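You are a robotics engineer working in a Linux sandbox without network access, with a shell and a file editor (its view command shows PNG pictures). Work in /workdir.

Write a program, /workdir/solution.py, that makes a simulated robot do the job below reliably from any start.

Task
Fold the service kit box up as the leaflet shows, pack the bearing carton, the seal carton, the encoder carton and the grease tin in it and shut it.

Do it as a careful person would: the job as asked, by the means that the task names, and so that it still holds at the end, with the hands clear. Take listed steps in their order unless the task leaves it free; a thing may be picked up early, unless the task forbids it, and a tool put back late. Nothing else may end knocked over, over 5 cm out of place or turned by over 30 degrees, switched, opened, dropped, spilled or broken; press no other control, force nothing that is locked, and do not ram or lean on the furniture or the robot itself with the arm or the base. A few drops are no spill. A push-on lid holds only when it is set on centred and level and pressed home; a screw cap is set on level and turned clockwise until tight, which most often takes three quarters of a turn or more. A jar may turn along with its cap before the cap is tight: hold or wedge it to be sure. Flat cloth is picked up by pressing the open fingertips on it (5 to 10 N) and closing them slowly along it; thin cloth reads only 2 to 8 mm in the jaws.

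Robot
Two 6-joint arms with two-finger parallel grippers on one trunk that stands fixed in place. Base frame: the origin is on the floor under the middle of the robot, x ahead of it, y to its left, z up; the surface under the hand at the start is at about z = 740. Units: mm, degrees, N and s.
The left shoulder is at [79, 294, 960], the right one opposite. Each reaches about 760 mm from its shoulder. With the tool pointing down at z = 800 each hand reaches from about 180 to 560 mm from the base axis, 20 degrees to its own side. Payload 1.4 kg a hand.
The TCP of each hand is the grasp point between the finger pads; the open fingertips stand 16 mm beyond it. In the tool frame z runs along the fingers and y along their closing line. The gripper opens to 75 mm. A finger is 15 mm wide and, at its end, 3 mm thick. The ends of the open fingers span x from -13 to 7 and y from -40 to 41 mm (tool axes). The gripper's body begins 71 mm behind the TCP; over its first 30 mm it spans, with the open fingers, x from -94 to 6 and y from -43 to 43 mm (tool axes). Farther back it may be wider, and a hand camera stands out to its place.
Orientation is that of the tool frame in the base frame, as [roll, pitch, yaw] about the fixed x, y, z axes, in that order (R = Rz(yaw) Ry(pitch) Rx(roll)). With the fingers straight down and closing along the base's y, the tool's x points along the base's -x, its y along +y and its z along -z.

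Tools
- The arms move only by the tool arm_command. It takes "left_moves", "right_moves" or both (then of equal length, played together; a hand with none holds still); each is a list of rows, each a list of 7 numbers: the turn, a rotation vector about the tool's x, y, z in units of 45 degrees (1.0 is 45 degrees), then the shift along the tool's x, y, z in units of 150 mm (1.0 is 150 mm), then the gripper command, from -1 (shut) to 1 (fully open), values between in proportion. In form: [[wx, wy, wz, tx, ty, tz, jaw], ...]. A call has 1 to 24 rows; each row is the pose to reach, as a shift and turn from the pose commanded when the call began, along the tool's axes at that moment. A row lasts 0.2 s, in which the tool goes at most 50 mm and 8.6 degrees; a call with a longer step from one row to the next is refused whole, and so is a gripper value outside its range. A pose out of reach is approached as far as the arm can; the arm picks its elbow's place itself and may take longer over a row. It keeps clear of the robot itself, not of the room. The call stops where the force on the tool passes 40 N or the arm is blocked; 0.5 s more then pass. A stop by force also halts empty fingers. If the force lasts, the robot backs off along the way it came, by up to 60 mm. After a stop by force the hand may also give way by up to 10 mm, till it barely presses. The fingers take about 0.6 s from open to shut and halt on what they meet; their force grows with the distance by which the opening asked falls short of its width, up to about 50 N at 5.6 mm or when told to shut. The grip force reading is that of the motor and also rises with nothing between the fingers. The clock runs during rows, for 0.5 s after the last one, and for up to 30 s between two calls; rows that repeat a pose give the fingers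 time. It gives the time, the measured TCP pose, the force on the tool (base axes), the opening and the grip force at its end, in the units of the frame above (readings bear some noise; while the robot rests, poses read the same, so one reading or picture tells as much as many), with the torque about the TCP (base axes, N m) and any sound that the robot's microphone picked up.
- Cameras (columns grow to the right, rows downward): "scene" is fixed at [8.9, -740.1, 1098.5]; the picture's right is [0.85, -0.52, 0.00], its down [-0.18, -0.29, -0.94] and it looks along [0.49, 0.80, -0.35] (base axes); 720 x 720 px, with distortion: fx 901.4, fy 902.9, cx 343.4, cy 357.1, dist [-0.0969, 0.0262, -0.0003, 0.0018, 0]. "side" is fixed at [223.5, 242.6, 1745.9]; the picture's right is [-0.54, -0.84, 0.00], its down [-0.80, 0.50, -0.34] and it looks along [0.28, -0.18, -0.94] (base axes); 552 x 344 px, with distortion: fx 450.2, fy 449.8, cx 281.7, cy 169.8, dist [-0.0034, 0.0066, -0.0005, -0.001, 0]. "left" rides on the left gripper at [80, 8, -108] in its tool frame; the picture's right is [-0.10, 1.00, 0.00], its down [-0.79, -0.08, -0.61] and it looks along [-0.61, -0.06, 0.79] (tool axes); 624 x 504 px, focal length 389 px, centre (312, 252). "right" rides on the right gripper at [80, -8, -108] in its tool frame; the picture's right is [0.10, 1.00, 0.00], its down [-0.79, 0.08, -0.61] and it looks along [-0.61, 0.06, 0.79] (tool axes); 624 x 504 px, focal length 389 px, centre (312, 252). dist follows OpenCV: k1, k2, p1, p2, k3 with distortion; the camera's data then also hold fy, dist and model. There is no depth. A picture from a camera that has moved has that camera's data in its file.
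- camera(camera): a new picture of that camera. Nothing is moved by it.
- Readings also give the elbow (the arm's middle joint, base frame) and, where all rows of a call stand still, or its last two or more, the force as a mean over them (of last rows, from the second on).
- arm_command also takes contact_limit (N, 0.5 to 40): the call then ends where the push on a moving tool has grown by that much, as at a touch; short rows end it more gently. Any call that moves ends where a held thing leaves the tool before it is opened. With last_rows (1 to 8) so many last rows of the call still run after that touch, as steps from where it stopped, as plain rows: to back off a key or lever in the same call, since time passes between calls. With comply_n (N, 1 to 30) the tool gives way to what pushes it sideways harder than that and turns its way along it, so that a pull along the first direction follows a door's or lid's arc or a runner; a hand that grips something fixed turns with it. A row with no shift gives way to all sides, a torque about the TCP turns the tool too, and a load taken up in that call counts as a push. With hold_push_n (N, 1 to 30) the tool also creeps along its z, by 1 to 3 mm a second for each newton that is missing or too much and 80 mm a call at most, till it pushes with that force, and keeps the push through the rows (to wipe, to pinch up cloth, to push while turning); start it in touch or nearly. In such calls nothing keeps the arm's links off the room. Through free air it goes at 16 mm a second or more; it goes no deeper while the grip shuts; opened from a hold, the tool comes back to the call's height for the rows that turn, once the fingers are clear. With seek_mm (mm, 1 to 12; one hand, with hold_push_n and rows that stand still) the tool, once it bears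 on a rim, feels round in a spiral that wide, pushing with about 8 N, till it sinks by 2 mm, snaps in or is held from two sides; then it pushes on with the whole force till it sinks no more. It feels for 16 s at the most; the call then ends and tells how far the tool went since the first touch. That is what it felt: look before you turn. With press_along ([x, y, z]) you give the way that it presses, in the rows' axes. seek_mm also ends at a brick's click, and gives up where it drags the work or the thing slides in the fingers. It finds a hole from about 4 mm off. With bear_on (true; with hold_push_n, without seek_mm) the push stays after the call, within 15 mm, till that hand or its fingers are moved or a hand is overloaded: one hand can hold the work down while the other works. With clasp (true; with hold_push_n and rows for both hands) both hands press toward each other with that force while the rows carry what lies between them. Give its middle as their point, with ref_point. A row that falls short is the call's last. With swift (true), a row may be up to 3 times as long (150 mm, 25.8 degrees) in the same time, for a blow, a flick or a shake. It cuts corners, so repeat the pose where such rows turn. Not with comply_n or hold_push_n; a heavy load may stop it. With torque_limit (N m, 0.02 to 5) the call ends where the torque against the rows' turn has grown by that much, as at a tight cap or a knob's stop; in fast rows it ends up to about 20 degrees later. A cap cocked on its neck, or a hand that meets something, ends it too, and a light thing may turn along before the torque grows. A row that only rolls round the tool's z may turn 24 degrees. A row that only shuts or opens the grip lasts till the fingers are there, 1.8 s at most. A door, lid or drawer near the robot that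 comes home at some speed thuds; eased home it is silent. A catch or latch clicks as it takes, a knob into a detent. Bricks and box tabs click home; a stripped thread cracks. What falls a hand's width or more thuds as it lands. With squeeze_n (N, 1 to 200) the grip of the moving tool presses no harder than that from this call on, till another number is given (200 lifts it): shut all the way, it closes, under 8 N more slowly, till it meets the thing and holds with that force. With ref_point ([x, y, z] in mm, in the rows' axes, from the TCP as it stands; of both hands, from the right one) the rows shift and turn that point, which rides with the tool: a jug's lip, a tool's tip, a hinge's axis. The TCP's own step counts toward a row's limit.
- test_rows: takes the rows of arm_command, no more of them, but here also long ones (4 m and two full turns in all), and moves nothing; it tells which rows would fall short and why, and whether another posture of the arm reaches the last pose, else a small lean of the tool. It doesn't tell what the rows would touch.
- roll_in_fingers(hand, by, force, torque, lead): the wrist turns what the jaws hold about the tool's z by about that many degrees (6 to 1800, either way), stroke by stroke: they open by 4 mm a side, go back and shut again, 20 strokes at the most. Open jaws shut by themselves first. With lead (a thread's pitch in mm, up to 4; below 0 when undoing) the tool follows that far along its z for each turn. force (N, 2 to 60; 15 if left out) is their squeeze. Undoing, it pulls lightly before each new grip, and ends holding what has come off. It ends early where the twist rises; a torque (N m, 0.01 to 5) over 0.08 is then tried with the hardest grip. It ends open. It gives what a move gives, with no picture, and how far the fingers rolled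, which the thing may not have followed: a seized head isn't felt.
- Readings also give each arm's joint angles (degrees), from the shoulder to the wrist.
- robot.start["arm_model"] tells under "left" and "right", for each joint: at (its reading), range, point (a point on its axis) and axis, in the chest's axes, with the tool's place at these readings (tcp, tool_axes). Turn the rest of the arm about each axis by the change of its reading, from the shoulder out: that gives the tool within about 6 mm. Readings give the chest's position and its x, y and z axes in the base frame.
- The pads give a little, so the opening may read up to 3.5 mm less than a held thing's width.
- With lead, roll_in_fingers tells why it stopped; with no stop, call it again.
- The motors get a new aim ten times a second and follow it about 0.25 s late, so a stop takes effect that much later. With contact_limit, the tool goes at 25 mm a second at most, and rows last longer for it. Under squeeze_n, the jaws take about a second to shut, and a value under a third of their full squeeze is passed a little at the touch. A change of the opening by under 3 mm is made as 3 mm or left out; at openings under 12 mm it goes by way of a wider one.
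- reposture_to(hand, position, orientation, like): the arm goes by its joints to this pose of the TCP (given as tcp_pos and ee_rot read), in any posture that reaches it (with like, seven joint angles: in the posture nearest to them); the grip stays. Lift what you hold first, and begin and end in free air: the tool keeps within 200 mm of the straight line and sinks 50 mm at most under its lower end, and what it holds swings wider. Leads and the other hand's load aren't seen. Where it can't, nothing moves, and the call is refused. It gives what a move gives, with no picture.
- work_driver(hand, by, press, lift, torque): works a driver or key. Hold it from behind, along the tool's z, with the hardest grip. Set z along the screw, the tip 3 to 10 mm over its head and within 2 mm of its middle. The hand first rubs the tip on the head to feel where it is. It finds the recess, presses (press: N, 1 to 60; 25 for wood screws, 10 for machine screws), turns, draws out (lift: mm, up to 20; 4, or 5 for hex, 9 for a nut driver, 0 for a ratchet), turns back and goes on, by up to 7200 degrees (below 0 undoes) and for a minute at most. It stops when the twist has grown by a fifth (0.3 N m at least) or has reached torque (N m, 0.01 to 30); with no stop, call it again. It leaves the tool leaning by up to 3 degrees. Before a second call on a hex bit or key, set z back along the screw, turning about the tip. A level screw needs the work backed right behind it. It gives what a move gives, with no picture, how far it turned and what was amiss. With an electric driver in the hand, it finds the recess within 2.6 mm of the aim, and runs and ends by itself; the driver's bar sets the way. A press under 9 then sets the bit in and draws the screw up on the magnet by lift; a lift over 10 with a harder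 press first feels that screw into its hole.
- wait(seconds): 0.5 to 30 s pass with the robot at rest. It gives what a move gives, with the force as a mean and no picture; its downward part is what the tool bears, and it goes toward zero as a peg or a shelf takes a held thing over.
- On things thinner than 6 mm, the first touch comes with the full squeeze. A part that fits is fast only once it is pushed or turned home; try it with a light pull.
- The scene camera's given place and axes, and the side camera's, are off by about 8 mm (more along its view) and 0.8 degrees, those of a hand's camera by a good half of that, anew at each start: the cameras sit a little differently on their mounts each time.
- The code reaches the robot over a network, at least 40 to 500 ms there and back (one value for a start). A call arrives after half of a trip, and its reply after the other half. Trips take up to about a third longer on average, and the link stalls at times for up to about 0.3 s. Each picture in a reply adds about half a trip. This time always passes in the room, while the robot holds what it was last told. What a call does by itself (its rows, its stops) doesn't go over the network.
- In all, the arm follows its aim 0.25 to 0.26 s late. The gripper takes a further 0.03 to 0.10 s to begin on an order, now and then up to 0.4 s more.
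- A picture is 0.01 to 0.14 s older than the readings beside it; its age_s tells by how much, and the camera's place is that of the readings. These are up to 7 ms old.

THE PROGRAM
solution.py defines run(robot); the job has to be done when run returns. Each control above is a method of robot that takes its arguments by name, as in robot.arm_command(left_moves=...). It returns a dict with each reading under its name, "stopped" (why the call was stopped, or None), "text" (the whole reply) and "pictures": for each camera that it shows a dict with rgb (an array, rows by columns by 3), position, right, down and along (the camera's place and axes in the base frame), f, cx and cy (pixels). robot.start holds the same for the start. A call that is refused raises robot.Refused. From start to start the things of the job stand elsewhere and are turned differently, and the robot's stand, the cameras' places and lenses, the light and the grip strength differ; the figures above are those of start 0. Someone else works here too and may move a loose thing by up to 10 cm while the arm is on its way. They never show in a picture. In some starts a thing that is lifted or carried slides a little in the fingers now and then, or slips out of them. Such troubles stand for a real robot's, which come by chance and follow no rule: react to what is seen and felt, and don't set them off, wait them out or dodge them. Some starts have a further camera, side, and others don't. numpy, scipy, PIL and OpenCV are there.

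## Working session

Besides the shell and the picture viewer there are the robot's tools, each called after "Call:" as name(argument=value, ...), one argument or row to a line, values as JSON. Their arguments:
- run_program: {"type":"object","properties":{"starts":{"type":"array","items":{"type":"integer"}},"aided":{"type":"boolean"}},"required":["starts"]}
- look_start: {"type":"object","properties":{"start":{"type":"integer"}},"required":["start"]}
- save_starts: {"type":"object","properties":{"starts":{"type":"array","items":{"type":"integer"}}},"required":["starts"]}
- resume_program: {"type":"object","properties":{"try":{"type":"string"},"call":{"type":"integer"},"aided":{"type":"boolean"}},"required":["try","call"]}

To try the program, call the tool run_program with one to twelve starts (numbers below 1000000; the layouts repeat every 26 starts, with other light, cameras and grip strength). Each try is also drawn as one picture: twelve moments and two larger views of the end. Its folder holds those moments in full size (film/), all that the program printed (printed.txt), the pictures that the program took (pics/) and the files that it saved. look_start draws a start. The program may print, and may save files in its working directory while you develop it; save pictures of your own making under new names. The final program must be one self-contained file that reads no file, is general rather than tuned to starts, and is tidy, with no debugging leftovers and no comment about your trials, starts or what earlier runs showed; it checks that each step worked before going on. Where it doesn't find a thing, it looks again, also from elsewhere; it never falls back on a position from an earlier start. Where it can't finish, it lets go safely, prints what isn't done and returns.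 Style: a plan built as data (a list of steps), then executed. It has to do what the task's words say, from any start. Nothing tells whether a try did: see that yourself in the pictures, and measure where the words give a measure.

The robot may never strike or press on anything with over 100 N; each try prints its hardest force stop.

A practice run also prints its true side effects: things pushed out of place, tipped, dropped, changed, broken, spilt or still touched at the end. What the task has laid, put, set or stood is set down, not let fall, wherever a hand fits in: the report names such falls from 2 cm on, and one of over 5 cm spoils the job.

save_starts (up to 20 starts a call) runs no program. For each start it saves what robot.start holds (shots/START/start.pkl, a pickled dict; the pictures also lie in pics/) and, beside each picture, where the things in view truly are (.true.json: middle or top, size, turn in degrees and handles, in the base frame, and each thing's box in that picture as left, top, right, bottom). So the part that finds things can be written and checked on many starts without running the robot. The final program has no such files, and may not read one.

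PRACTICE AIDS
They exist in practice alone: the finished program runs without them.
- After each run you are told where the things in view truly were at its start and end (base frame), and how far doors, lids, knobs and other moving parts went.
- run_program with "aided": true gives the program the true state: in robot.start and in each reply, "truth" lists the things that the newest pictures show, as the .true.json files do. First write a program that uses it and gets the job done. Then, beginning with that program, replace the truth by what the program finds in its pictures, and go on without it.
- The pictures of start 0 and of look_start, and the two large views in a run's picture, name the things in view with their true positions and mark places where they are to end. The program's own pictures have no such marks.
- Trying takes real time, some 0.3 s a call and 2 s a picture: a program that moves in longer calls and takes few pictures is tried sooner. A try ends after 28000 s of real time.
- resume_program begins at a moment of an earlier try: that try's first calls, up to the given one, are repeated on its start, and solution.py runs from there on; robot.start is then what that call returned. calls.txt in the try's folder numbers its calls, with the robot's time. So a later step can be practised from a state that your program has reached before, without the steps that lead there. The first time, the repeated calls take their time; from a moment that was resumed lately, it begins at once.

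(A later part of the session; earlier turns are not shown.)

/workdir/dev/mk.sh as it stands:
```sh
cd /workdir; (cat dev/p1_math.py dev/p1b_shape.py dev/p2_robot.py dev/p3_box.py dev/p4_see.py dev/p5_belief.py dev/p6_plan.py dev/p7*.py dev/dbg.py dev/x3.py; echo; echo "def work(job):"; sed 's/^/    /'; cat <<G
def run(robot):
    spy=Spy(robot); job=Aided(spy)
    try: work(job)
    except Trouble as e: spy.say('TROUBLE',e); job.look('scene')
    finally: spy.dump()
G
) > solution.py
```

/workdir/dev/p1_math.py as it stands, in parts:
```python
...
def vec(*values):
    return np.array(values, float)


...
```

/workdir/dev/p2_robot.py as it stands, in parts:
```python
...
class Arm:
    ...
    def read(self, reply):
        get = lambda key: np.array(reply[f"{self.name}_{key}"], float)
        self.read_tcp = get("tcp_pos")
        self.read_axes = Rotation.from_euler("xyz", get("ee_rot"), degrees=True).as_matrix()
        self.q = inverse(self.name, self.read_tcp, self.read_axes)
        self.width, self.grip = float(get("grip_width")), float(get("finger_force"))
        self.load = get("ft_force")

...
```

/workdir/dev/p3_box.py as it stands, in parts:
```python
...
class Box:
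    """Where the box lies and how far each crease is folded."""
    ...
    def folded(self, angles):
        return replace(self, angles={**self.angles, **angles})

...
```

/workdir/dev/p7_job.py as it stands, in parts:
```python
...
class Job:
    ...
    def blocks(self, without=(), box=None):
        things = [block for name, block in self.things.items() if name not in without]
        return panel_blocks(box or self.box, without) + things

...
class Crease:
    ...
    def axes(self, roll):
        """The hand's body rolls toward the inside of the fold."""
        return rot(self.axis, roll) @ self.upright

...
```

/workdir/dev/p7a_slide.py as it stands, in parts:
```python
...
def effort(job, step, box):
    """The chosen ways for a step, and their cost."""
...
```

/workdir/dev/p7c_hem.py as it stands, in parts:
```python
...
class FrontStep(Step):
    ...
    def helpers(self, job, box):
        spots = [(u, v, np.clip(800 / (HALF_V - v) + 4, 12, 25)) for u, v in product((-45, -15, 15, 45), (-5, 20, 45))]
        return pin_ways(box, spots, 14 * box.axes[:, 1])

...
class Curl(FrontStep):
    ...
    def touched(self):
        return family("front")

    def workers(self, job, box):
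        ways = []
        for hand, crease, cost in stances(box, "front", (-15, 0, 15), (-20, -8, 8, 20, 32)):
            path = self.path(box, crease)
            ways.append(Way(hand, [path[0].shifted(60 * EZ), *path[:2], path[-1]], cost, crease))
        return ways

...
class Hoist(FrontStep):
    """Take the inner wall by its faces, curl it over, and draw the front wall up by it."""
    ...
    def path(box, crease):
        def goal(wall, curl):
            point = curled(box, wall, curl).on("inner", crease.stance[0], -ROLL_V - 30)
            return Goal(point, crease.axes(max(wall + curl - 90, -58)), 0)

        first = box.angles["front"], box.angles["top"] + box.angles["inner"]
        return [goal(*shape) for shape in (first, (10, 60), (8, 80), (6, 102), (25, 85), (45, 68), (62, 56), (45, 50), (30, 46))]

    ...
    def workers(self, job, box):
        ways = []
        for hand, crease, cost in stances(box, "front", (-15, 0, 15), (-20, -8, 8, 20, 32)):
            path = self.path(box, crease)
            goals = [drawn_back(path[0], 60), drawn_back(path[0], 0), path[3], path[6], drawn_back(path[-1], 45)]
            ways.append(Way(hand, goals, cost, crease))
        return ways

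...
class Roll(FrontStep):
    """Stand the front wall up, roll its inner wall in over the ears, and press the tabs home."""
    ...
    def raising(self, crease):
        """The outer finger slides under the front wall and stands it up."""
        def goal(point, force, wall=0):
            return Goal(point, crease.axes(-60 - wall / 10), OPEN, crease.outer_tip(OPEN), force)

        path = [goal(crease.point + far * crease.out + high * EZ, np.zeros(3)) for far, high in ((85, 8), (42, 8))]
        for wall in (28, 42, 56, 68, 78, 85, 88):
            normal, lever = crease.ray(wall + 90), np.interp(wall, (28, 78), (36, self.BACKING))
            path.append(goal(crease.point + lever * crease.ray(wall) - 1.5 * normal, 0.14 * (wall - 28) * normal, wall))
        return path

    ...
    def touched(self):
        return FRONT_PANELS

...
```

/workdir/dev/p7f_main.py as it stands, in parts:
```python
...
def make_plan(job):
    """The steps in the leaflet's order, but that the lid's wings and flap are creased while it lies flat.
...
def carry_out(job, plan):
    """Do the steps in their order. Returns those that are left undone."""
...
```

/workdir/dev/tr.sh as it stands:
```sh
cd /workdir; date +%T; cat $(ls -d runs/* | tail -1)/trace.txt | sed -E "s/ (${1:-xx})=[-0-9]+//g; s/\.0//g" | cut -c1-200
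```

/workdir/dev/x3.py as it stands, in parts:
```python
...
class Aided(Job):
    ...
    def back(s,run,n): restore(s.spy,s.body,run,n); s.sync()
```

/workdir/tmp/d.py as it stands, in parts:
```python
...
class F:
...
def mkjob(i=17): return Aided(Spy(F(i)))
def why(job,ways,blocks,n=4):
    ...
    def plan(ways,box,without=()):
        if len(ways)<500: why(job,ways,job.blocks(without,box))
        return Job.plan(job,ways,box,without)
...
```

```bash
cd /workdir; bash dev/tr.sh 'lfe|rfe|lbe|rbe|ls|rs' | cut -c1-170 | head -90
```

```text
05:55:33
219 awkward curl top 4.7 to [380. -40.] 0
219 slide right side- (0, -1, 15) 0.1
222 look box [367, -39, 742] -29 0 t=555/49
233 look box [391, -38, 742] 1 0 t=569/56
233 == curl top [('right', (0, 1, 8), 1.6), ('left', (-15, 20), 1.8)]
236 look box [391, -38, 742] 1 0 t=578/61
239 look box [390, -38, 741] 1 0 t=583/64
244     out (98,35) in (24,26) ph7 w75 S0 [1, -9, 1] 50mm 12° | [0, 5, 15] fw=9 wt=11 iw=11 [391, -38, 741] 1
245     out (35,49) in (-38,33) ph12 w75 S0 [-2, -2, 0] 15mm 6° | [-2, 5, 15] wt=12 [391, -38, 741] 1
246     out (46,53) in (-28,39) ph11 w75 S0 [-1, 0, -2] 14mm 5° | [-2, 5, 16] wt=12 [391, -38, 741] 1
247     out (61,61) in (-12,47) ph11 w75 S0 [3, 2, 0] 13mm 5° | [-1, 5, 14] wt=12 [391, -38, 741] 1
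249 look wt=12 box [391, -38, 741] 1 0 t=594/69
254     out (86,36) in (11,30) ph5 w75 S0 [-2, -7, 3] 37mm 9° | [-3, 5, 14] fw=3 wt=38 iw=14 [391, -38, 741] 1
255     out (59,53) in (-14,35) ph14 w75 S0 [-2, -4, 2] 25mm 7° | [-2, 3, 14] fw=8 wt=64 iw=14 [391, -38, 741] 1
256     out (62,54) in (-11,36) ph14 w75 S0 [4, 2, -1] 21mm 7° | [-1, 5, 14] fw=8 wt=64 iw=12 [391, -38, 741] 1
257     out (63,54) in (-10,37) ph13 w75 S0 [0, -2, -1] 19mm 6° | [-1, 4, 14] fw=10 wt=61 iw=11 [391, -38, 741] 1
259 look wt=31 iw=2 box [391, -38, 741] 1 0 t=606/76
260 CHECKPOINT 260
260 awkward hoist front 20 to [480.  40.] 15
260 slide left side- (0, 1, 15) 0.1
263 look wt=31 iw=2 box [391, -38, 741] 1 0 t=644/129
271 look wt=31 iw=2 box [479, 34, 742] 14 0 t=654/134
271 == hoist front [('right', (0, 1, 32), 3.9), ('left', (15, 45), 5.3)]
273 look wt=31 iw=2 box [479, 34, 742] 14 0 t=687/183
276 look wt=31 iw=2 box [479, 34, 741] 14 0 t=694/186
282     out (42,39) in (40,39) ph20 w2 S33 [-4, -4, 1] 13mm 5° | [0, -1, 23] fw=7 wt=89 iw=13 [479, 34, 741] 14
283     out (44,40) in (42,39) ph20 w2 S32 [0, 0, 3] 15mm 5° | [1, 0, 23] fw=7 wt=89 iw=13 [479, 34, 741] 14
284     out (18,70) in (16,69) ph32 w2 S33 [1, -5, 0] 16mm 5° | [0, -1, 23] fw=48 wt=66 iw=6 [479, 34, 741] 14
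285     out (12,76) in (10,74) ph31 w2 S33 [6, 2, -4] 15mm 5° | [0, 0, 24] fw=56 wt=59 iw=5 [479, 34, 741] 14
287 look fw=25 wt=46 iw=3 box [479, 34, 741] 14 0 t=710/196
288 CHECKPOINT 288
288 awkward roll inner 20 to [ 380. -120.] 15
288 slide left side- (0, 1, 15) 0.1
291 look fw=25 wt=46 iw=3 box [479, 34, 741] 14 0 t=733/218
300 look fw=24 wt=45 iw=3 box [387, -119, 742] 15 0 t=746/224
300 == roll inner [('right', (-40, 1, 32), 4), ('left', (15, 20), 1.3)]
302 look fw=24 wt=45 iw=3 box [387, -119, 742] 15 0 t=749/227
305 look fw=24 wt=45 iw=3 box [387, -119, 741] 15 0 t=754/230
309     out (41,4) in (1,67) ph-60 w75 S0 [1, -2, -2] 15mm 4° | [3, -1, 16] fw=20 wt=46 iw=3 [387, -119, 741] 15
310     out (35,11) in (-3,76) ph-61 w75 S0 [2, -2, -2] 16mm 4° | [1, 0, 17] fw=22 wt=45 iw=3 [387, -119, 741] 15
311     out (27,21) in (-9,87) ph-63 w75 S0 [-1, -2, 0] 22mm 6° | [-1, 2, 16] fw=37 wt=45 iw=3 [387, -119, 741] 15
312     out (20,27) in (-14,93) ph-65 w75 S0 [4, -6, -6] 30mm 8° | [2, 1, 15] fw=50 wt=45 iw=3 [387, -119, 741] 15
313     out (13,31) in (-20,98) ph-67 w75 S1 [4, -5, -2] 35mm 10° | [-3, 5, 16] fw=64 wt=45 iw=3 [387, -119, 741] 15
314     out (10,32) in (-22,100) ph-68 w75 S1 [0, -6, 3] 39mm 11° | [-1, 4, 15] fw=69 wt=42 iw=3 [387, -119, 741] 15
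315     out (8,32) in (-23,100) ph-69 w75 S1 [-3, -11, 6] 44mm 12° | [0, 4, 17] fw=70 wt=40 iw=2 [388, -118, 741] 15
316     out (7,32) in (-23,100) ph-69 w75 S1 [-3, -15, 10] 47mm 12° | [-3, 5, 15] fw=70 wt=40 iw=2 [388, -118, 741] 15
316 CHECKPOINT 316
317    w52 out (17,12) in (-9,67) ph-67 w61 S43 [-6, -14, 7] 60mm 15° | [-1, 7, 16] fw=26 wt=87 iw=14 [389, -114, 741] 15
318    w49 out (15,15) in (-22,64) ph-56 w61 S40 [-2, -14, 4] 54mm 13° | [-1, 5, 17] fw=35 wt=89 iw=14 [390, -113, 741] 15
319    w45 out (12,18) in (-34,58) ph-44 w61 S39 [-5, -14, 7] 54mm 13° | [-1, 5, 17] fw=46 wt=90 iw=14 [390, -113, 741] 15
320    w40 out (7,22) in (-46,52) ph-33 w61 S40 [-1, -11, 10] 54mm 13° | [-1, 5, 17] fw=59 wt=89 iw=14 [390, -113, 741] 15
321    w33 out (3,24) in (-54,45) ph-23 w61 S39 [3, -7, 5] 53mm 13° | [-2, 6, 17] fw=69 wt=89 iw=14 [390, -113, 741] 15
322    w26 out (0,25) in (-59,38) ph-15 w61 S39 [5, -4, 4] 52mm 12° | [-2, 5, 16] fw=77 wt=89 iw=14 [390, -113, 741] 15
323    w19 out (-0,26) in (-61,33) ph-8 w60 S37 [6, -6, 1] 45mm 10° | [-2, 5, 15] fw=80 wt=88 iw=16 [388, -114, 742] 14
324    w12 out (1,27) in (-60,33) ph-7 w60 S37 [4, 3, -1] 36mm 9° | [-2, 5, 16] fw=80 wt=88 iw=16 [388, -114, 742] 14
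324 CHECKPOINT 324
325    leant out (25,34) in (-29,34) ph-1 w53 S40 [-5, 2, 8] 21mm 4° | [1, -1, 14] fw=68 wt=20 iw=100 [388, -121, 741] 15
327    p10 out (34,20) in (-20,19) ph1 w53 S8 [2, 3, 10] 31mm 6° | [0, 0, 15] fw=57 wt=45 iw=75 [388, -121, 741] 15
328    p20 out (33,18) in (-20,17) ph1 w53 S9 [2, 4, 19] 51mm 9° | [1, -1, 15] fw=57 wt=44 iw=76 [388, -121, 741] 15
329    p26 out (32,16) in (-21,16) ph0 w53 S7 [-1, 4, 24] 62mm 11° | [0, -1, 15] fw=57 wt=42 iw=79 [388, -121, 741] 15
330    p30 out (32,14) in (-21,14) ph0 w53 S6 [-4, 2, 27] 68mm 11° | [1, 0, 16] fw=58 wt=39 iw=81 [388, -122, 741] 15
331    p34 out (32,13) in (-21,13) ph-0 w53 S6 [-2, 3, 29] 75mm 12° | [0, -1, 15] fw=58 wt=39 iw=82 [388, -122, 741] 15
332    ! stopped in row 11 (right hand): the held thing left the tool; the commanded pose is now the measured one
335 look fw=43 wt=41 iw=44 box [385, -117, 741] 14 0 t=793/257
335 == roll inner [('right', (-40, 1, 32), 4), ('left', (15, 20), 1.3)]
338 look fw=43 wt=41 iw=44 box [385, -117, 741] 14 0 t=824/292
341 look fw=43 wt=41 iw=44 box [385, -117, 741] 14 0 t=829/295
345     out (42,8) in (5,73) ph-60 w75 S0 [2, -1, -2] 1mm 0° | [-5, 4, 2] fw=45 wt=46 iw=46 [385, -115, 741] 14
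346     out (32,13) in (-2,79) ph-63 w75 S0 [1, -2, -1] 2mm 1° | [-2, 2, 4] fw=44 wt=47 iw=46 [385, -115, 741] 14
347     out (20,26) in (-10,94) ph-67 w75 S0 [0, -2, -1] 4mm 0° | [0, 2, -1] fw=43 wt=47 iw=46 [385, -112, 743] 14
348     out (13,32) in (-14,102) ph-69 w75 S0 [1, -2, -2] 4mm 1° | [2, 0, 1] bw=2 fw=46 wt=47 iw=46 [383, -108, 745] 13
349     out (3,35) in (-20,106) ph-72 w75 S0 [-3, 3, 2] 2mm 1° | [-2, 2, 1] bw=2 fw=47 wt=47 iw=46 [379, -99, 746] 12
350     out (-2,32) in (-22,104) ph-74 w75 S0 [-2, 2, 2] 2mm 0° | [-2, 2, 1] fw=46 wt=47 iw=46 [379, -94, 745] 12
351     out (-2,29) in (-22,102) ph-74 w75 S0 [-1, 1, 1] 2mm 0° | [-1, 1, -1] fw=46 wt=47 iw=46 [379, -93, 743] 12
352     out (-1,29) in (-20,101) ph-74 w75 S0 [-1, 0, 1] 2mm 1° | [2, 0, -3] fw=46 wt=47 iw=46 [380, -93, 743] 12
352 CHECKPOINT 352
353    w52 out (2,29) in (-9,79) ph-76 w52 S0 [-2, 3, 3] 2mm 0° | [0, 0, 0] fw=45 wt=47 iw=46 [381, -90, 742] 12
354    w49 out (10,21) in (-11,65) ph-64 w49 S0 [1, 0, -1] 2mm 1° | [1, -1, 0] fw=42 wt=47 iw=47 [381, -90, 741] 12
355    w45 out (7,20) in (-21,57) ph-52 w46 S1 [1, -1, 0] 4mm 2° | [-1, 1, -1] fw=44 wt=57 iw=56 [380, -90, 741] 12
356    w40 out (-3,29) in (-31,56) ph-44 w39 S2 [0, -4, 5] 17mm 4° | [-1, 0, -1] fw=55 wt=57 iw=56 [380, -90, 741] 12
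357    w33 out (-9,35) in (-38,54) ph-36 w35 S10 [-1, -4, 12] 31mm 7° | [2, -1, 0] fw=63 wt=57 iw=56 [380, -90, 741] 12
358    w26 out (-12,38) in (-38,51) ph-28 w29 S15 [-4, -7, 19] 39mm 9° | [-1, 2, 0] fw=68 wt=56 iw=60 [381, -90, 741] 12
359    w19 out (-15,45) in (-38,52) ph-21 w24 S32 [-9, -7, 26] 47mm 10° | [0, 3, 0] fw=73 wt=14 iw=101 [385, -86, 741] 13
360    w12 out (-15,45) in (-37,52) ph-21 w24 S41 [-5, -4, 21] 47mm 11° | [0, 2, 0] fw=74 wt=8 iw=107 [385, -86, 741] 13
360 CHECKPOINT 360
361    leant out (59,18) in (45,18) ph-1 w13 S0 [1, -1, 0] 3mm 1° | [0, 0, 0] fw=33 wt=36 iw=58 [391, -93, 742] 15
363    p10 out (51,6) in (51,6) ph-1 w0 S42 [0, -1, 2] 11mm 2° | [0, 0, 2] fw=29 wt=47 iw=70 [391, -93, 742] 15
364    p20 out (51,5) in (51,5) ph-1 w0 S43 [3, 1, 12] 33mm 5° | [1, 1, 2] fw=28 wt=48 iw=71 [391, -93, 742] 15
365    p26 out (51,5) in (51,5) ph-1 w0 S42 [5, 0, 17] 46mm 7° | [0, 0, 1] fw=28 wt=49 iw=72 [391, -93, 742] 15
```

```bash
cd /workdir; python3 - <<'EOF'
def rep(p,a,b):
    s=open(p).read(); assert a in s,a; open(p,'w').write(s.replace(a,b))
rep('dev/p7c_hem.py','np.interp(wall, (28, 78), (36, self.BACKING))','np.interp(wall, (28, 56, 85, 88), (38, 47, 46, 36))')
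EOF
bash dev/mk.sh < tmp/body.txt; cat > tmp/e.py <<'EOF'
from d import *
job=mkjob(17); job.things={}
up={'side+':78,'side-':78}; ears={f'{e} ear{m}':90 for e in('front','back') for m in '+-'}
for st,ang in ((Hoist('front',28),{'top':31}),(Roll('inner'),{'front':25,'top':46})):
  for p in ((391,-38,0),(368,-39,-29),(430,0,0)):
    b=Box(vec(*p[:2]),p[2]).folded({**up,**ears,**ang}); print(st,p,effort(job,st,b)[0])
    why(job,st.workers(job,b),job.blocks(st.touched(),b),2)
    try: print('   helpers',[(w.hand,w.detail,round(w.cost,1)) for w in job.plan(st.helpers(job,b),b) if w.hand=='left'][:3])
    except Trouble: pass
EOF
cd tmp; python3 e.py
```

```text
hoist front (391, -38, 0) 20.0
  0.4 right (-15, 1, 8) room [32. 31. 40. 19. 47.] j [5 5 4 4 4] give [0. 0. 0. 0. 0.] self [0. 0. 0. 0. 0.] env [0.  0.3 0.  0.  0. ]
  0.4 right (15, 1, 20) room [29. 31. 55. 34. 54.] j [5 5 4 4 3] give [0. 0. 0. 0. 0.] self [0. 0. 0. 0. 0.] env [0.  0.4 0.  0.  0. ]
   helpers [('left', (-15, -5), np.float64(0.1)), ('left', (-15, 20), np.float64(0.1)), ('left', (-15, -5), np.float64(0.1))]
hoist front (368, -39, -29) 20.0
  23.0 right (0, 1, -20) room [33. 29. 16. -6. 32.] j [5 5 4 4 4] give [0. 0. 0. 0. 0.] self [1.2 0.6 0.  0.  0. ] env [0.  1.4 0.1 0.  0. ]
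  24.4 right (15, 1, -20) room [33. 29. 15. -9. 31.] j [5 5 4 4 4] give [0. 0. 0. 0. 0.] self [0.2 0.1 0.  0.  0. ] env [0.  1.4 0.  0.  0. ]
   helpers [('left', (-15, 20), np.float64(0.1)), ('left', (15, -5), np.float64(0.1)), ('left', (15, 20), np.float64(0.1))]
hoist front (430, 0, 0) 20.0
  0.4 right (-15, 1, 20) room [31. 34. 49. 26. 59.] j [5 5 4 4 3] give [0. 0. 0. 0. 0.] self [0. 0. 0. 0. 0.] env [0.  0.4 0.  0.  0. ]
  0.4 right (0, 1, 20) room [31. 34. 47. 24. 61.] j [5 5 4 4 4] give [0. 0. 0. 0. 0.] self [0. 0. 0. 0. 0.] env [0.  0.4 0.  0.  0. ]
   helpers [('left', (-15, 20), np.float64(0.1)), ('left', (-15, -5), np.float64(0.1)), ('left', (-15, -5), np.float64(0.1))]
roll inner (391, -38, 0) 6.807694116775191
  0.5 right (-40, 1, 8) room [29. 29. 19. 50. 54. 13. 44.] j [5 5 5 3 4 4 4] give [ 0.  0. 20. 11. 35. 78.  0.] self [0. 0. 0. 0. 0. 0. 0.] env [0.  0.1 0.  0.  0.  0.  0. ]
  0.5 right (-40, 1, 20) room [28. 30. 26. 36. 54. 13. 57.] j [5 5 5 3 3 4 3] give [ 0.  0. 20. 13. 37. 78.  0.] self [0. 0. 0. 0. 0. 0. 0.] env [0.  0.1 0.  0.  0.  0.  0. ]
   helpers [('left', (-15, -5), np.float64(0.1)), ('left', (-15, 20), np.float64(0.1)), ('left', (-15, -5), np.float64(0.1))]
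roll inner (368, -39, -29) 20.0
  41.5 right (-40, 1, -8) room [14. 13. 16. 33. 46. 36. 35.] j [3 3 4 3 4 4 4] give [ 0.  0. 18. 10. 36. 61.  0.] self [41.  41.   2.8  0.3  0.   0.   0. ] env [0.  0.2 0.  0.  0.  0.  0. ]
  41.6 right (-40, 1, -20) room [27. 27. 25. 44. 38. 36. 28.] j [5 5 5 3 4 4 4] give [ 0.  0. 16. 10. 32. 61.  0.] self [41.  32.8  0.2  0.   0.   0.   0. ] env [0.  0.5 0.  0.  0.  0.  0. ]
   helpers [('left', (-15, 20), np.float64(0.1)), ('left', (15, -5), np.float64(0.1)), ('left', (15, 20), np.float64(0.1))]
roll inner (430, 0, 0) 20.0
  21.2 right (-40, 1, 8) room [29. 29. 22. 56. 46. -7. 37.] j [5 5 5 5 4 4 4] give [ 0.  0. 21. 13. 38. 94.  0.] self [0. 0. 0. 0. 0. 0. 0.] env [0.  0.1 0.  0.  0.  0.  0. ]
  21.3 right (-40, 1, 20) room [31. 33. 31. 48. 63. -7. 53.] j [5 5 5 3 4 4 4] give [ 0.  0. 22. 15. 39. 94.  0.] self [0. 0. 0. 0. 0. 0. 0.] env [0.  0.1 0.  0.  0.  0.  0. ]
   helpers [('left', (-15, 20), np.float64(0.1)), ('left', (-15, -5), np.float64(0.1)), ('left', (-15, -5), np.float64(0.1))]
```

```bash
cd /workdir; cat > dev/ed.py <<'EOF'
import glob
def path(p): return glob.glob(f'/workdir/dev/{p}_*.py')[0]
def sub(p,a,b,new):
    p=path(p); s=open(p).read(); i=s.index(a); j=s.index(b,i) if b else len(s); open(p,'w').write(s[:i]+new+s[j:])
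def rep(p,a,b):
    p=path(p); s=open(p).read(); assert a in s,a; open(p,'w').write(s.replace(a,b))
EOF
cd dev; python3 - <<'EOF'
from ed import *
rep('p7c','crease.axes(max(wall + curl - 90, -58))','crease.axes(np.clip(wall + curl - 90, -58, 10))')
rep('p7c','(45, 68), (62, 56), (45, 50)','(45, 62), (62, 48), (45, 47)')
EOF
cd ..; cat > tmp/body.txt <<'EOF'
job.back('078',288)
plan=make_plan(job)
carry_out(job,plan[[str(s) for s in plan].index('roll inner'):][:1])
EOF
bash dev/mk.sh < tmp/body.txt; cd tmp; python3 e.py | grep '^[hr]'; grep -n "" /workdir/runs/078_start17/calls.txt | sed -n '285,290p' | cut -c1-100
```

```text
hoist front (391, -38, 0) 2.430868671839404
hoist front (368, -39, -29) 4.404698499879322
hoist front (430, 0, 0) 2.5154392512837194
roll inner (391, -38, 0) 6.807694116775191
roll inner (368, -39, -29) 20.0
roll inner (430, 0, 0) 20.0
285:285 706.9 s arm_command
286:286 710.2 s arm_command
287:287 710.3 s camera
288:288 712.3 s arm_command
289:289 730.5 s arm_command
290:290 733.4 s arm_command
```

Call:
resume_program(
  try="078_start17",
  call=288,
  aided=true,
)

```text
start 17: the program ran to its end; ended at 946 s after 127 calls; force stops 3, the hardest at 42 N; side effects: none; picture: runs/079_start17/film.png
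truly, at the start (base frame, mm): service kit box middle [391.0, -77.0, 741.0], turned 0.0 degrees; bearing carton middle [302.0, -438.0, 748.0], turned 109.0 degrees; service kit box inside top [391.0, -75.0, 743.0], turned 0.0 degrees; seal carton middle [438.0, -441.0, 748.0], turned -105.0 degrees; encoder carton middle [551.0, 367.0, 749.0], turned 67.0 degrees; grease tin middle [265.0, 311.0, 749.0], turned 45.0 degrees; service kit box left back ear middle [273.0, 31.0, 741.0], turned to 0.0 degrees (shut 90.0, open 0.0); service kit box left lid wing middle [284.0, 138.0, 741.0], turned to 0.0 degrees (shut 90.0, open 0.0); service kit box back wall middle [391.0, 31.0, 741.0], turned to -0.0 degrees (shut 90.0, open 0.0); service kit box left side middle [272.0, -76.0, 741.0], turned to 0.0 degrees (shut 90.0, open 0.0); service kit box lid middle [391.0, 134.0, 741.0], turned to 0.0 degrees (shut 90.0, open 0.0); service kit box left front ear middle [272.0, -184.0, 741.0], turned to -0.0 degrees (shut 90.0, open 0.0); service kit box front wall middle [390.0, -185.0, 741.0], turned to -0.0 degrees (shut 90.0, open 0.0); service kit box wall top middle [390.0, -215.0, 741.0], turned to -0.0 degrees (shut 90.0, open 0.0); service kit box inner wall middle [390.0, -244.0, 741.0], turned to -0.0 degrees (shut 90.0, open 0.0); service kit box lid flap middle [391.0, 233.0, 741.0], turned to 0.0 degrees (shut 90.0, open 0.0)
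truly, at the end (base frame, mm): service kit box middle [382.0, 42.0, 742.0], turned -15.0 degrees; bearing carton middle [302.0, -438.0, 748.0], turned 109.0 degrees; service kit box inside top [382.0, 44.0, 743.0], turned -15.0 degrees; seal carton middle [438.0, -441.0, 748.0], turned -105.0 degrees; encoder carton middle [552.0, 372.0, 749.0], turned 64.0 degrees; grease tin middle [265.0, 311.0, 749.0], turned 45.0 degrees; service kit box left lid wing middle [333.0, 277.0, 742.0], turned to 0.3 degrees (shut 90.0, open 0.0); service kit box lid middle [436.0, 246.0, 741.0], turned to 0.0 degrees (shut 90.0, open 0.0); service kit box lid flap middle [462.0, 342.0, 742.0], turned to 0.3 degrees (shut 90.0, open 0.0); service kit box left back ear middle [337.0, 136.0, 773.0], turned to 88.5 degrees (shut 90.0, open 0.0); service kit box inner wall middle [356.0, -54.0, 814.0], turned to 18.7 degrees (shut 90.0, open 0.0); service kit box back wall middle [410.0, 147.0, 741.0], turned to -0.0 degrees (shut 90.0, open 0.0); service kit box wall top middle [352.0, -67.0, 787.0], turned to 46.0 degrees (shut 90.0, open 0.0); service kit box right back ear middle [470.0, 104.0, 774.0], turned to 81.5 degrees (shut 90.0, open 0.0); service kit box right lid wing middle [541.0, 222.0, 742.0], turned to 0.1 degrees (shut 90.0, open 0.0); service kit box left side middle [289.0, 67.0, 768.0], turned to 79.7 degrees (shut 90.0, open 0.0)
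truly, parts that move: service kit box left back ear turns from 90 (shut) to 0 (open) degrees: 0 at the start, 0 to 89 on the way, 88.5 at the end; service kit box left lid wing turns from 90 (shut) to 0 (open) degrees: 0 at the start, 0 to 0.3 on the way, 0.3 at the end; service kit box back wall turns from 90 (shut) to 0 (open) degrees: -0 at the start, -0.1 to 0.2 on the way, -0 at the end; service kit box left side turns from 90 (shut) to 0 (open) degrees: 0 at the start, 0 to 90.2 on the way, 79.7 at the end; service kit box lid turns from 90 (shut) to 0 (open) degrees: 0 at the start, -0.2 to 0 on the way, 0 at the end; service kit box left front ear turns from 90 (shut) to 0 (open) degrees: -0 at the start, -0 to 105.6 on the way, 88.7 at the end; service kit box front wall turns from 90 (shut) to 0 (open) degrees: -0 at the start, -0 to 92.4 on the way, 53 at the end; service kit box wall top turns from 90 (shut) to 0 (open) degrees: -0 at the start, -0.3 to 89 on the way, 46 at the end
roll inner: stopped in row 3 (right hand): the force on the tool passed its limit at 42 N (the readings are from after the stop); the commanded pose is now the measured one
roll inner: stopped in row 3 (right hand): the force on the tool passed its limit at 41 N (the readings are from after the stop); the commanded pose is now the measured one
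roll inner: stopped in row 3 (right hand): the force on the tool passed its limit at 42 N (the readings are from after the stop); the commanded pose is now the measured one
```

```bash
cd /workdir; bash dev/tr.sh 'lfe|rfe|lbe|rbe|ls|rs' | cut -c1-150 | head -40
```

```text
06:00:49
288 awkward roll inner 20 to [380.   0.] -15
288 slide left side- (0, 1, 15) 0.1
291 look fw=25 wt=46 iw=3 box [479, 34, 741] 14 0 t=735/23
302 look fw=24 wt=45 iw=3 box [380, 0, 742] -15 0 t=749/31
302 == roll inner [('right', (-40, 1, -20), 3.7), ('left', (-15, 20), 1.3)]
304 look fw=24 wt=45 iw=3 box [380, 0, 742] -15 0 t=752/34
307 look fw=24 wt=45 iw=3 box [380, 0, 741] -15 0 t=758/36
311     out (46,5) in (7,69) ph-58 w75 S0 [-1, -2, -2] 16mm 4° | [0, -2, 16] fw=58 wt=69 iw=5 [380, 0, 741] -15
312     out (36,12) in (0,77) ph-60 w75 S0 [0, -3, -2] 18mm 4° | [-1, -1, 16] fw=59 wt=68 iw=6 [380, 0, 741] -15
313     out (29,30) in (-3,97) ph-63 w75 S0 [3, -1, -3] 19mm 5° | [0, 1, 16] fw=46 wt=46 iw=2 [380, 0, 741] -15
314     out (27,36) in (-5,104) ph-63 w75 S0 [-1, -1, -4] 27mm 6° | [-3, 3, 14] fw=53 wt=46 iw=2 [380, 0, 741] -15
315     out (20,41) in (-10,110) ph-64 w75 S0 [1, -2, -4] 30mm 7° | [-2, 4, 16] fw=64 wt=46 iw=2 [380, 0, 741] -15
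316     out (9,46) in (-21,115) ph-65 w75 S0 [2, -4, -2] 27mm 6° | [-1, 3, 17] fw=79 wt=46 iw=2 [380, 0, 741] -15
317     out (2,51) in (-25,120) ph-67 w75 S0 [-4, -3, 2] 20mm 5° | [-1, 4, 15] fw=88 wt=44 iw=2 [380, 0, 741] -15
318     out (1,38) in (-26,108) ph-67 w75 S0 [-3, -1, 0] 20mm 4° | [0, 4, 14] fw=88 wt=44 iw=2 [380, 0, 741] -15
318 CHECKPOINT 318
319    w52 out (2,30) in (-14,79) ph-69 w53 S0 [-2, -2, 1] 19mm 4° | [-1, 3, 14] fw=86 wt=43 iw=2 [380, 0, 741] -15
320    w49 out (2,28) in (-22,72) ph-60 w50 S0 [0, -2, 0] 14mm 3° | [-2, 4, 16] fw=89 wt=48 iw=4 [380, 0, 741] -15
321    w45 out (2,31) in (-27,67) ph-49 w47 S0 [-1, -4, 3] 10mm 2° | [0, 3, 16] fw=92 wt=51 iw=10 [380, 0, 741] -15
322    w40 out (2,40) in (-29,64) ph-38 w39 S0 [-1, -5, 6] 11mm 1° | [-1, 4, 16] fw=92 wt=54 iw=14 [380, 0, 741] -15
323    w33 out (-0,45) in (-30,60) ph-27 w33 S0 [-2, -7, 10] 17mm 2° | [-2, 3, 16] fw=92 wt=59 iw=18 [380, 0, 741] -15
324    w26 out (-2,47) in (-29,55) ph-17 w28 S8 [-2, -7, 12] 20mm 1° | [0, 3, 16] fw=91 wt=59 iw=32 [380, 0, 741] -15
325    w19 out (-4,54) in (-23,56) ph-6 w19 S2 [-5, -6, 13] 26mm 2° | [0, 4, 14] fw=91 wt=62 iw=26 [380, 0, 741] -15
326    w12 out (-8,55) in (-20,56) ph-5 w12 S1 [-2, -4, 10] 22mm 2° | [-2, 6, 15] fw=91 wt=66 iw=20 [380, 0, 741] -15
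326 CHECKPOINT 326
327    leant out (4,54) in (-12,55) ph-4 w15 S1 [-5, -1, 14] 29mm 3° | [-2, 2, 17] fw=85 wt=74 iw=22 [380, 0, 741] -15
329    p10 out (-1,54) in (-1,54) ph-5 w0 S42 [2, -2, 25] 61mm 6° | [-1, 1, 16] fw=78 wt=78 iw=19 [380, 0, 741] -15
330    p20 out (2,50) in (2,50) ph-5 w0 S42 [8, -1, 30] 79mm 9° | [-2, 1, 16] fw=78 wt=79 iw=19 [380, 0, 741] -15
331    p26 out (2,49) in (2,49) ph-7 w0 S43 [11, -2, 35] 91mm 11° | [0, 0, 16] fw=78 wt=80 iw=19 [380, 0, 741] -15
332    ! stopped in row 3 (right hand): the force on the tool passed its limit at 42 N (the readings are from after the stop); the commanded pose is n
332 TROUBLE roll inner stopped in row 3 (right hand): the force on the tool passed its limit at 42 N (the readings are from after the stop); the comma
335 look fw=52 wt=46 iw=14 box [381, 11, 742] -16 0 t=791/55
339 == roll inner [('right', (-40, 1, -20), 3.7), ('left', (-15, 20), 1.3)]
341 look fw=52 wt=46 iw=14 box [381, 11, 742] -16 0 t=825/85
344 look fw=52 wt=46 iw=14 box [381, 11, 741] -16 0 t=830/88
348     out (40,6) in (3,71) ph-59 w75 S0 [4, -2, -2] 16mm 3° | [0, -3, 15] fw=68 wt=50 iw=14 [381, 11, 741] -16
349     out (36,11) in (1,77) ph-61 w75 S0 [-1, -1, 1] 19mm 3° | [2, -3, 13] fw=66 wt=49 iw=14 [381, 11, 741] -16
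350     out (28,31) in (-3,100) ph-64 w75 S0 [0, 0, 0] 20mm 3° | [1, -1, 12] fw=53 wt=46 iw=14 [381, 11, 741] -16
351     out (24,42) in (-4,111) ph-66 w75 S0 [3, 0, -5] 24mm 3° | [3, 0, 12] fw=60 wt=46 iw=14 [381, 11, 741] -16
```

```bash
cd /workdir; for r in 043 044; do echo == $r; cat runs/${r}_start17/trace.txt | sed -E "s/ (lbe|rbe)=[-0-9]+//g; s/\.0//g" | grep -v look | cut -c1-150 | head -24; done; echo; grep -v look runs/079_start17/trace.txt | sed -n '12,21p' | cut -c1-160; ls runs/040_start17 runs/044_start17 | tr '\n' ' '
```

```text
== 043
185    open out (4,11) in (-11,11) ph-0 w15 S1 [2, 1, 0] 5mm 1° | [2, -1, 19] ls=88 lfe=90 fw=90 wt=70 iw=106 rs=88 rfe=90 [392, -80, 741] 5
186    lean out (3,26) in (-12,26) ph-0 w15 S1 [-1, 0, 0] 15mm 4° | [2, -2, 19] ls=88 lfe=90 fw=89 wt=68 iw=103 rs=88 rfe=90 [392, -80, 741] 5
188    pinch out (2,26) in (-7,26) ph0 w9 S12 [-2, 0, 0] 15mm 4° | [2, -2, 19] ls=88 lfe=90 fw=90 wt=71 iw=110 rs=88 rfe=90 [392, -80, 741] 5
189    p6 out (3,26) in (-6,25) ph0 w9 S12 [-1, 1, 9] 19mm 3° | [2, -2, 19] ls=88 lfe=90 fw=90 wt=71 iw=109 rs=88 rfe=90 [392, -80, 741] 5
190    p12 out (3,25) in (-6,25) ph0 w9 S12 [-4, 0, 15] 38mm 2° | [2, -1, 20] ls=88 lfe=90 fw=90 wt=72 iw=108 rs=88 rfe=90 [392, -80, 741] 5
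191    p18 out (3,23) in (-6,23) ph0 w9 S12 [-4, 0, 20] 56mm 2° | [2, -1, 19] ls=88 lfe=90 fw=90 wt=72 iw=108 rs=88 rfe=90 [392, -80, 741] 5
192    p24 out (3,22) in (-6,22) ph1 w9 S13 [-5, 0, 25] 70mm 3° | [2, -2, 20] ls=89 lfe=90 fw=90 wt=75 iw=105 rs=89 rfe=90 [392, -80, 741] 5
193    p29 out (3,21) in (-6,21) ph1 w9 S13 [-3, 2, 29] 82mm 4° | [3, -1, 19] ls=89 lfe=90 fw=90 wt=80 iw=100 rs=89 rfe=90 [392, -80, 741] 5
194 CHECKPOINT 194
== 044
195    p10 out (13,25) in (-8,24) ph1 w21 S0 [1, 0, 12] 29mm 2° | [2, 0, 19] ls=89 lfe=90 fw=90 wt=81 iw=100 rs=89 rfe=90 [392, -80, 741] 5
196    p20 out (14,23) in (-7,22) ph1 w21 S0 [-1, 2, 20] 52mm 2° | [2, -2, 18] ls=89 lfe=90 fw=90 wt=81 iw=100 rs=89 rfe=90 [392, -80, 741] 5
197    p26 out (15,22) in (-7,22) ph1 w21 S0 [-9, -2, 24] 67mm 3° | [2, -2, 19] ls=89 lfe=90 fw=90 wt=81 iw=100 rs=89 rfe=90 [392, -80, 741] 5
198    p31 out (15,22) in (-7,21) ph1 w21 S0 [-6, 0, 27] 79mm 4° | [2, -2, 19] ls=89 lfe=90 fw=90 wt=81 iw=100 rs=89 rfe=90 [392, -80, 741] 5
199    p35 out (15,20) in (-7,19) ph2 w21 S0 [-6, -1, 31] 87mm 5° | [2, -1, 19] ls=89 lfe=90 fw=90 wt=81 iw=99 rs=89 rfe=90 [392, -80, 741] 5
200    off out (17,71) in (-23,70) ph1 w40 S0 [1, -1, 0] 10mm 3° | [2, -2, 19] ls=89 lfe=90 fw=90 wt=81 iw=98 rs=89 rfe=90 [392, -80, 741] 5
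206 CHECKPOINT 206

318 CHECKPOINT 318
319    w52 out (2,30) in (-14,79) ph-69 w53 S0 [-2, -2, 1] 19mm 4° | [-1, 3, 14] lbe=89 ls=80 lfe=90 fw=86 wt=43 iw=2 rfe=92 rs=76 rbe=82 [380.0, 0.0, 741.0] -1
320    w49 out (2,28) in (-22,72) ph-60 w50 S0 [0, -2, 0] 14mm 3° | [-2, 4, 16] lbe=89 ls=80 lfe=95 fw=89 wt=48 iw=4 rfe=98 rs=77 rbe=82 [380.0, 0.0, 741.0] -15
321    w45 out (2,31) in (-27,67) ph-49 w47 S0 [-1, -4, 3] 10mm 2° | [0, 3, 16] lbe=89 ls=81 lfe=100 fw=92 wt=51 iw=10 rfe=104 rs=78 rbe=82 [380.0, 0.0, 741.0] 
322    w40 out (2,40) in (-29,64) ph-38 w39 S0 [-1, -5, 6] 11mm 1° | [-1, 4, 16] lbe=89 ls=82 lfe=100 fw=92 wt=54 iw=14 rfe=106 rs=79 rbe=82 [380.0, 0.0, 741.0]
323    w33 out (-0,45) in (-30,60) ph-27 w33 S0 [-2, -7, 10] 17mm 2° | [-2, 3, 16] lbe=89 ls=83 lfe=100 fw=92 wt=59 iw=18 rfe=108 rs=81 rbe=82 [380.0, 0.0, 741.
324    w26 out (-2,47) in (-29,55) ph-17 w28 S8 [-2, -7, 12] 20mm 1° | [0, 3, 16] lbe=89 ls=84 lfe=100 fw=91 wt=59 iw=32 rfe=109 rs=84 rbe=82 [380.0, 0.0, 741.0
325    w19 out (-4,54) in (-23,56) ph-6 w19 S2 [-5, -6, 13] 26mm 2° | [0, 4, 14] lbe=89 ls=84 lfe=100 fw=91 wt=62 iw=26 rfe=108 rs=84 rbe=82 [380.0, 0.0, 741.0]
326    w12 out (-8,55) in (-20,56) ph-5 w12 S1 [-2, -4, 10] 22mm 2° | [-2, 6, 15] lbe=89 ls=85 lfe=102 fw=91 wt=66 iw=20 rfe=108 rs=84 rbe=82 [380.0, 0.0, 741.0
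326 CHECKPOINT 326
runs/040_start17: calls.txt film film.png log.pkl pics printed.txt snap_185.pkl solution.py trace.txt  runs/044_start17: calls.txt ck_206.pkl film film.png log.pkl pics printed.txt snap_204.pkl snap_205.pkl snap_206.pkl solution.py trace.txt 
```

```bash
cd /workdir; for r in 036 037 039 040; do echo == $r; cat runs/${r}_start17/trace.txt | sed -E "s/ (lbe|rbe)=[-0-9]+//g; s/\.0//g; s/\| \[[^]]*\]//" | grep -v look | cut -c1-125 | tail -n 16 | head -$([ $r = 040 ] && echo 16 || echo 5); done; grep -n "def work" -A40 runs/040_start17/solution.py | cut -c1-220
```

```text
== 036
148     out (33,15) in (-1,81) ph-62 w75 S0 [0, -1, -1] 3mm 0°  ls=75 lfe=79 fw=30 wt=36 iw=2 rs=76 rfe=79 [388, -77, 741] 3
149     out (28,21) in (-5,88) ph-64 w75 S1 [1, -2, -3] 8mm 2°  ls=75 lfe=79 fw=38 wt=36 iw=2 rs=76 rfe=79 [388, -77, 741] 3
150     out (21,28) in (-11,96) ph-66 w75 S1 [1, -2, -3] 13mm 3°  ls=75 lfe=79 fw=53 wt=36 iw=2 rs=76 rfe=79 [388, -77, 741] 
151     out (13,33) in (-17,102) ph-67 w75 S1 [3, -6, 0] 17mm 5°  ls=74 lfe=82 fw=66 wt=36 iw=2 rs=75 rfe=82 [388, -77, 742] 
152     out (7,35) in (-21,105) ph-68 w75 S1 [4, -4, -4] 19mm 5°  ls=73 lfe=85 fw=76 wt=36 iw=2 rs=74 rfe=85 [388, -77, 741] 
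== 037
163    c106 p10 out (2,35) in (-35,59) ph-34 w44 S3 [-2, 0, 10] 46mm 10°  ls=81 lfe=115 fw=93 wt=64 iw=12 rs=82 rfe=113 [388,
164    c106 p13 out (2,34) in (-35,58) ph-34 w44 S4 [-3, 1, 14] 56mm 11°  ls=82 lfe=116 fw=93 wt=65 iw=13 rs=82 rfe=114 [388,
165    c106 p15 out (2,33) in (-35,57) ph-34 w44 S4 [-3, 2, 14] 64mm 13°  ls=82 lfe=116 fw=93 wt=66 iw=14 rs=83 rfe=114 [388,
166    c118 p17 out (-0,34) in (-36,55) ph-32 w42 S7 [-4, -3, 18] 73mm 15°  ls=83 lfe=116 fw=92 wt=64 iw=20 rs=84 rfe=114 [38
167    c118 p19 out (2,33) in (-34,54) ph-32 w42 S7 [-6, -3, 20] 83mm 17°  ls=84 lfe=116 fw=92 wt=65 iw=20 rs=84 rfe=114 [388
== 039
156    w72 out (-1,34) in (-34,98) ph-63 w72 S0 [1, -3, -1] 12mm 3°  ls=73 lfe=98 fw=90 wt=34 iw=2 rs=74 rfe=97 [388, -77, 74
157    w72 out (-2,31) in (-46,87) ph-51 w72 S0 [0, -1, 0] 8mm 2°  ls=74 lfe=104 fw=92 wt=46 iw=5 rs=76 rfe=104 [388, -77, 74
158    w71 out (-3,27) in (-55,76) ph-43 w72 S0 [0, -2, 1] 13mm 3°  ls=78 lfe=111 fw=94 wt=55 iw=8 rs=78 rfe=110 [388, -77, 7
159    w69 out (-0,26) in (-57,66) ph-35 w69 S0 [-2, -5, 6] 22mm 4°  ls=80 lfe=114 fw=94 wt=58 iw=16 rs=81 rfe=114 [388, -77,
160    w65 out (-2,24) in (-59,56) ph-30 w66 S0 [-4, -7, 11] 29mm 5°  ls=82 lfe=114 fw=93 wt=49 iw=38 rs=82 rfe=113 [388, -77
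== 040
170    drag 10 out (-2,28) in (-11,28) ph-1 w9 S7 [0, -1, 2] 14mm 3°  ls=88 lfe=90 fw=90 wt=57 iw=120 rs=88 rfe=90 [386, -79,
171    drag 10 out (-1,26) in (-10,26) ph-1 w9 S35 [0, 2, 9] 31mm 5°  ls=88 lfe=90 fw=90 wt=59 iw=120 rs=88 rfe=90 [386, -79,
172    drag 10 out (-1,26) in (-9,26) ph-1 w8 S33 [-6, -2, 20] 43mm 7°  ls=88 lfe=90 fw=90 wt=59 iw=120 rs=88 rfe=90 [386, -7
173    open out (-1,14) in (-19,15) ph-1 w18 S2 [-2, -2, 5] 10mm 2°  ls=88 lfe=90 fw=90 wt=54 iw=113 rs=88 rfe=90 [386, -79, 
174    up out (-1,30) in (-19,30) ph-1 w18 S3 [2, -1, -5] 15mm 2°  ls=87 lfe=90 fw=89 wt=49 iw=111 rs=87 rfe=90 [386, -79, 74
175    pinch out (-1,30) in (-10,31) ph-1 w9 S29 [1, 1, -1] 14mm 2°  ls=88 lfe=90 fw=90 wt=56 iw=122 rs=88 rfe=90 [386, -79, 
176    drag 18 out (-2,29) in (-10,29) ph-1 w8 S28 [-3, -2, 10] 29mm 5°  ls=88 lfe=90 fw=90 wt=58 iw=121 rs=88 rfe=90 [386, -
177    drag 18 out (-2,27) in (-10,27) ph-1 w8 S28 [-5, -2, 23] 59mm 10°  ls=88 lfe=90 fw=90 wt=60 iw=120 rs=88 rfe=90 [386, 
178    drag 18 out (0,23) in (-8,23) ph-1 w8 S28 [-9, -3, 32] 73mm 12°  ls=88 lfe=90 fw=90 wt=60 iw=119 rs=88 rfe=90 [386, -7
179    open out (-1,12) in (-19,12) ph-1 w18 S2 [-2, -1, 3] 10mm 2°  ls=88 lfe=90 fw=90 wt=54 iw=112 rs=88 rfe=90 [386, -79, 
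180    up out (-1,30) in (-19,30) ph-1 w19 S3 [2, -1, -4] 15mm 2°  ls=87 lfe=90 fw=89 wt=48 iw=110 rs=87 rfe=90 [386, -79, 74
181    pinch out (-2,31) in (-10,31) ph-1 w8 S31 [1, 0, -5] 14mm 3°  ls=88 lfe=90 fw=90 wt=56 iw=122 rs=88 rfe=90 [386, -79, 
182    drag 24 out (-1,29) in (-10,29) ph-1 w8 S31 [-1, 0, 14] 42mm 7°  ls=88 lfe=90 fw=90 wt=58 iw=121 rs=88 rfe=90 [386, -7
183    drag 24 out (-0,24) in (-9,24) ph-1 w8 S31 [-5, -1, 29] 77mm 13°  ls=88 lfe=90 fw=90 wt=60 iw=120 rs=88 rfe=90 [386, -
184    ! stopped in row 4 (right hand): the force on the tool passed its limit at 43 N (the readings are from after the stop)
184 TROUBLE stopped in row 4 (right hand): the force on the tool passed its limit at 43 N (the readings are from after the st
1331:def work(job):
1332-    job.back('039',166)
1333-    hand='right'; arm=job.arms[hand]; box=job.box; crease=Crease(box,'front',0,1,32)
1334-    def at(high,width,press=0,roll=0): return Goal(crease.point+high*EZ+2*crease.out,crease.axes(roll),width,crease.outer_tip(max(width,9)),-2*crease.out-press*EZ)
1335-    for S in (10,18,24):
1336-        job.move(hand,at(10,18),hold=2); job.note('open',hand,crease)
1337-        job.move(hand,at(38,18),hold=2); job.note('up',hand,crease)
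1338-        job.move(hand,at(38,0),hold=6,squeeze_n=S); job.note('pinch',hand,crease)
1339-        for high,p in ((34,S*0.6),(28,S*1.0),(20,S*1.2)):
1340-            job.move(hand,at(high,0,p),hold=2,step=10); job.note('drag %d'%S,hand,crease)
1341-    job.ck()
1342-def run(robot):
1343-    spy=Spy(robot); job=Aided(spy)
1344-    try: work(job)
1345-    except Trouble as e: spy.say('TROUBLE',e); job.look('scene')
1346-    finally: spy.dump()
```

```bash
cd /workdir; cat runs/039_start17/trace.txt | sed -E "s/ (lbe|rbe)=[-0-9]+//g; s/\.0//g; s/\| \[[^]]*\]//" | cut -c1-125 | tail -n 13; grep -n "def work" -A22 runs/039_start17/solution.py | cut -c1-240; cat runs/034_start17/trace.txt | grep -E "look|twisted" | cut -c1-100 | tail -8
```

```text
159    w69 out (-0,26) in (-57,66) ph-35 w69 S0 [-2, -5, 6] 22mm 4°  ls=80 lfe=114 fw=94 wt=58 iw=16 rs=81 rfe=114 [388, -77,
160    w65 out (-2,24) in (-59,56) ph-30 w66 S0 [-4, -7, 11] 29mm 5°  ls=82 lfe=114 fw=93 wt=49 iw=38 rs=82 rfe=113 [388, -77
161    w59 out (-2,26) in (-57,52) ph-26 w60 S6 [-8, -13, 21] 33mm 6°  ls=83 lfe=113 fw=93 wt=40 iw=54 rs=83 rfe=112 [388, -7
162    w52 out (-3,29) in (-54,47) ph-20 w55 S18 [-11, -12, 26] 36mm 6°  ls=84 lfe=110 fw=92 wt=29 iw=71 rs=84 rfe=109 [388, 
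163    w42 out (-2,28) in (-50,40) ph-14 w49 S39 [-15, -12, 29] 34mm 5°  ls=85 lfe=105 fw=91 wt=12 iw=95 rs=85 rfe=104 [389, 
164    w25 out (-1,7) in (-26,9) ph-6 w25 S1 [0, -1, 5] 11mm 1°  ls=87 lfe=90 fw=89 wt=58 iw=103 rs=87 rfe=90 [389, -76, 741]
165    w8 out (0,7) in (-10,8) ph-6 w10 S19 [1, 4, -1] 9mm 2°  ls=88 lfe=90 fw=90 wt=62 iw=117 rs=88 rfe=90 [389, -76, 741] 3
166    shut out (3,7) in (-6,7) ph-4 w9 S48 [4, 6, -6] 8mm 2°  ls=88 lfe=90 fw=90 wt=63 iw=116 rs=88 rfe=90 [387, -79, 741] 3
166 CHECKPOINT 166
167 look ls=88 lfe=90 fw=90 wt=63 iw=116 rs=88 rfe=90 box [387, -79, 741] 3 0 t=312/10
169 look ls=76 lfe=79 fw=53 wt=30 iw=66 rs=78 rfe=90 box [387, -79, 741] 3 0 t=315/12
173 look ls=76 lfe=79 fw=53 wt=30 iw=66 rs=78 rfe=79 box [387, -79, 741] 3 0 t=322/15
173 CHECKPOINT 173
1331:def work(job):
1332-    job.back('036',155)
1333-    hand='right'; arm=job.arms[hand]; box=job.box; crease=Crease(box,'front',0,1,32)
1334-    down=replace(job.arms['left'].goal,force=-20*EZ)
1335-    shift=np.zeros(3)
1336-    for roll,high,width,push,press in [(-62,34,72,5,1),(-50,31,72,4,2),(-40,27,71,4,4),(-31,22,69,4,6),(-24,19,65,4,7),(-18,18,59,4,7),(-12,18,52,4,6),(-5,18,42,4,4),(0,18,25,4,2),(0,18,8,4,2)]:
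1337-        goal=Goal(crease.point+high*EZ+3*crease.out,crease.axes(roll),width,crease.outer_tip(width),-push*crease.out-press*EZ)
1338-        job.follow({hand:[goal.shifted(shift)],'left':[bracing(down,goal.force)]},step=15,hold=2,squeeze_n=200)
1339-        job.note('w%d'%width,hand,crease)
1340-        miss=goal.point-arm.at(crease.outer_tip(arm.width)); shift=shift+0.5*miss
1341-    job.follow({hand:[goal.shifted(shift,jaw=0)]},hold=5); job.note('shut',hand,crease)
1342-    job.ck()
1343-    job.look('scene')
1344-    free = goal.slack(jaw=40, offset=crease.outer_tip(10))
1345-    job.follow({hand: [replace(goal, jaw=40, offset=free.offset), free, free.shifted(80 * EZ)], 'left': [down]}, step=25)
1346-    job.look(hand)
1347-    unpin(job,'left',down); job.rest('right'); job.rest('left'); job.look('scene'); job.ck()
1348-def run(robot):
1349-    spy=Spy(robot); job=Aided(spy)
1350-    try: work(job)
1351-    except Trouble as e: spy.say('TROUBLE',e); job.look('scene')
1352-    finally: spy.dump()
109 look ls=76 lfe=79 rs=78 rfe=79 rbe=79 box [392.0, -78.0, 742.0] 2.0 0 t=221/6
116 twisted 2.2 [-2.  1. -0.] lbe=141 ls=92 lfe=79 rs=78 rfe=79 rbe=79 box [388.0, -77.0, 742.0] 3.0
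119 look lbe=80 ls=76 lfe=79 rs=78 rfe=79 rbe=79 box [388.0, -77.0, 742.0] 3.0 0 t=242/19
124 look lbe=80 ls=76 lfe=79 rs=78 rfe=79 rbe=79 box [388.0, -77.0, 741.0] 3.0 0 t=255/27
130 look lbe=80 ls=76 lfe=79 wt=15 iw=3 rs=78 rfe=79 rbe=79 box [388.0, -77.0, 741.0] 3.0 0 t=264/32
137 look lbe=80 ls=82 lfe=120 fw=79 wt=80 iw=15 rs=83 rfe=117 rbe=79 box [388.0, -77.0, 741.0] 3.0 0
139 look lbe=80 ls=87 lfe=124 fw=86 wt=81 iw=14 rs=87 rfe=120 rbe=79 box [389.0, -74.0, 741.0] 3.0 0
```

```bash
cd /workdir; ls runs/079_start17/pics | head -20 | tr '\n' ' '; python3 - <<'EOF'
import cv2,numpy as np
a=cv2.imread('/workdir/tmp/leaf21.png'); print(a.shape)
EOF
```

```text
333_left.json 333_left.png 344_left.json 344_left.png 346_left.json 346_left.png 349_right.json 349_right.png 378_scene.json 378_scene.png 384_left.json 384_left.png 387_right.json 387_right.png 417_scene.json 417_scene.png 423_left.json 423_left.png 426_right.json 426_right.png (1120, 1440, 3)
```

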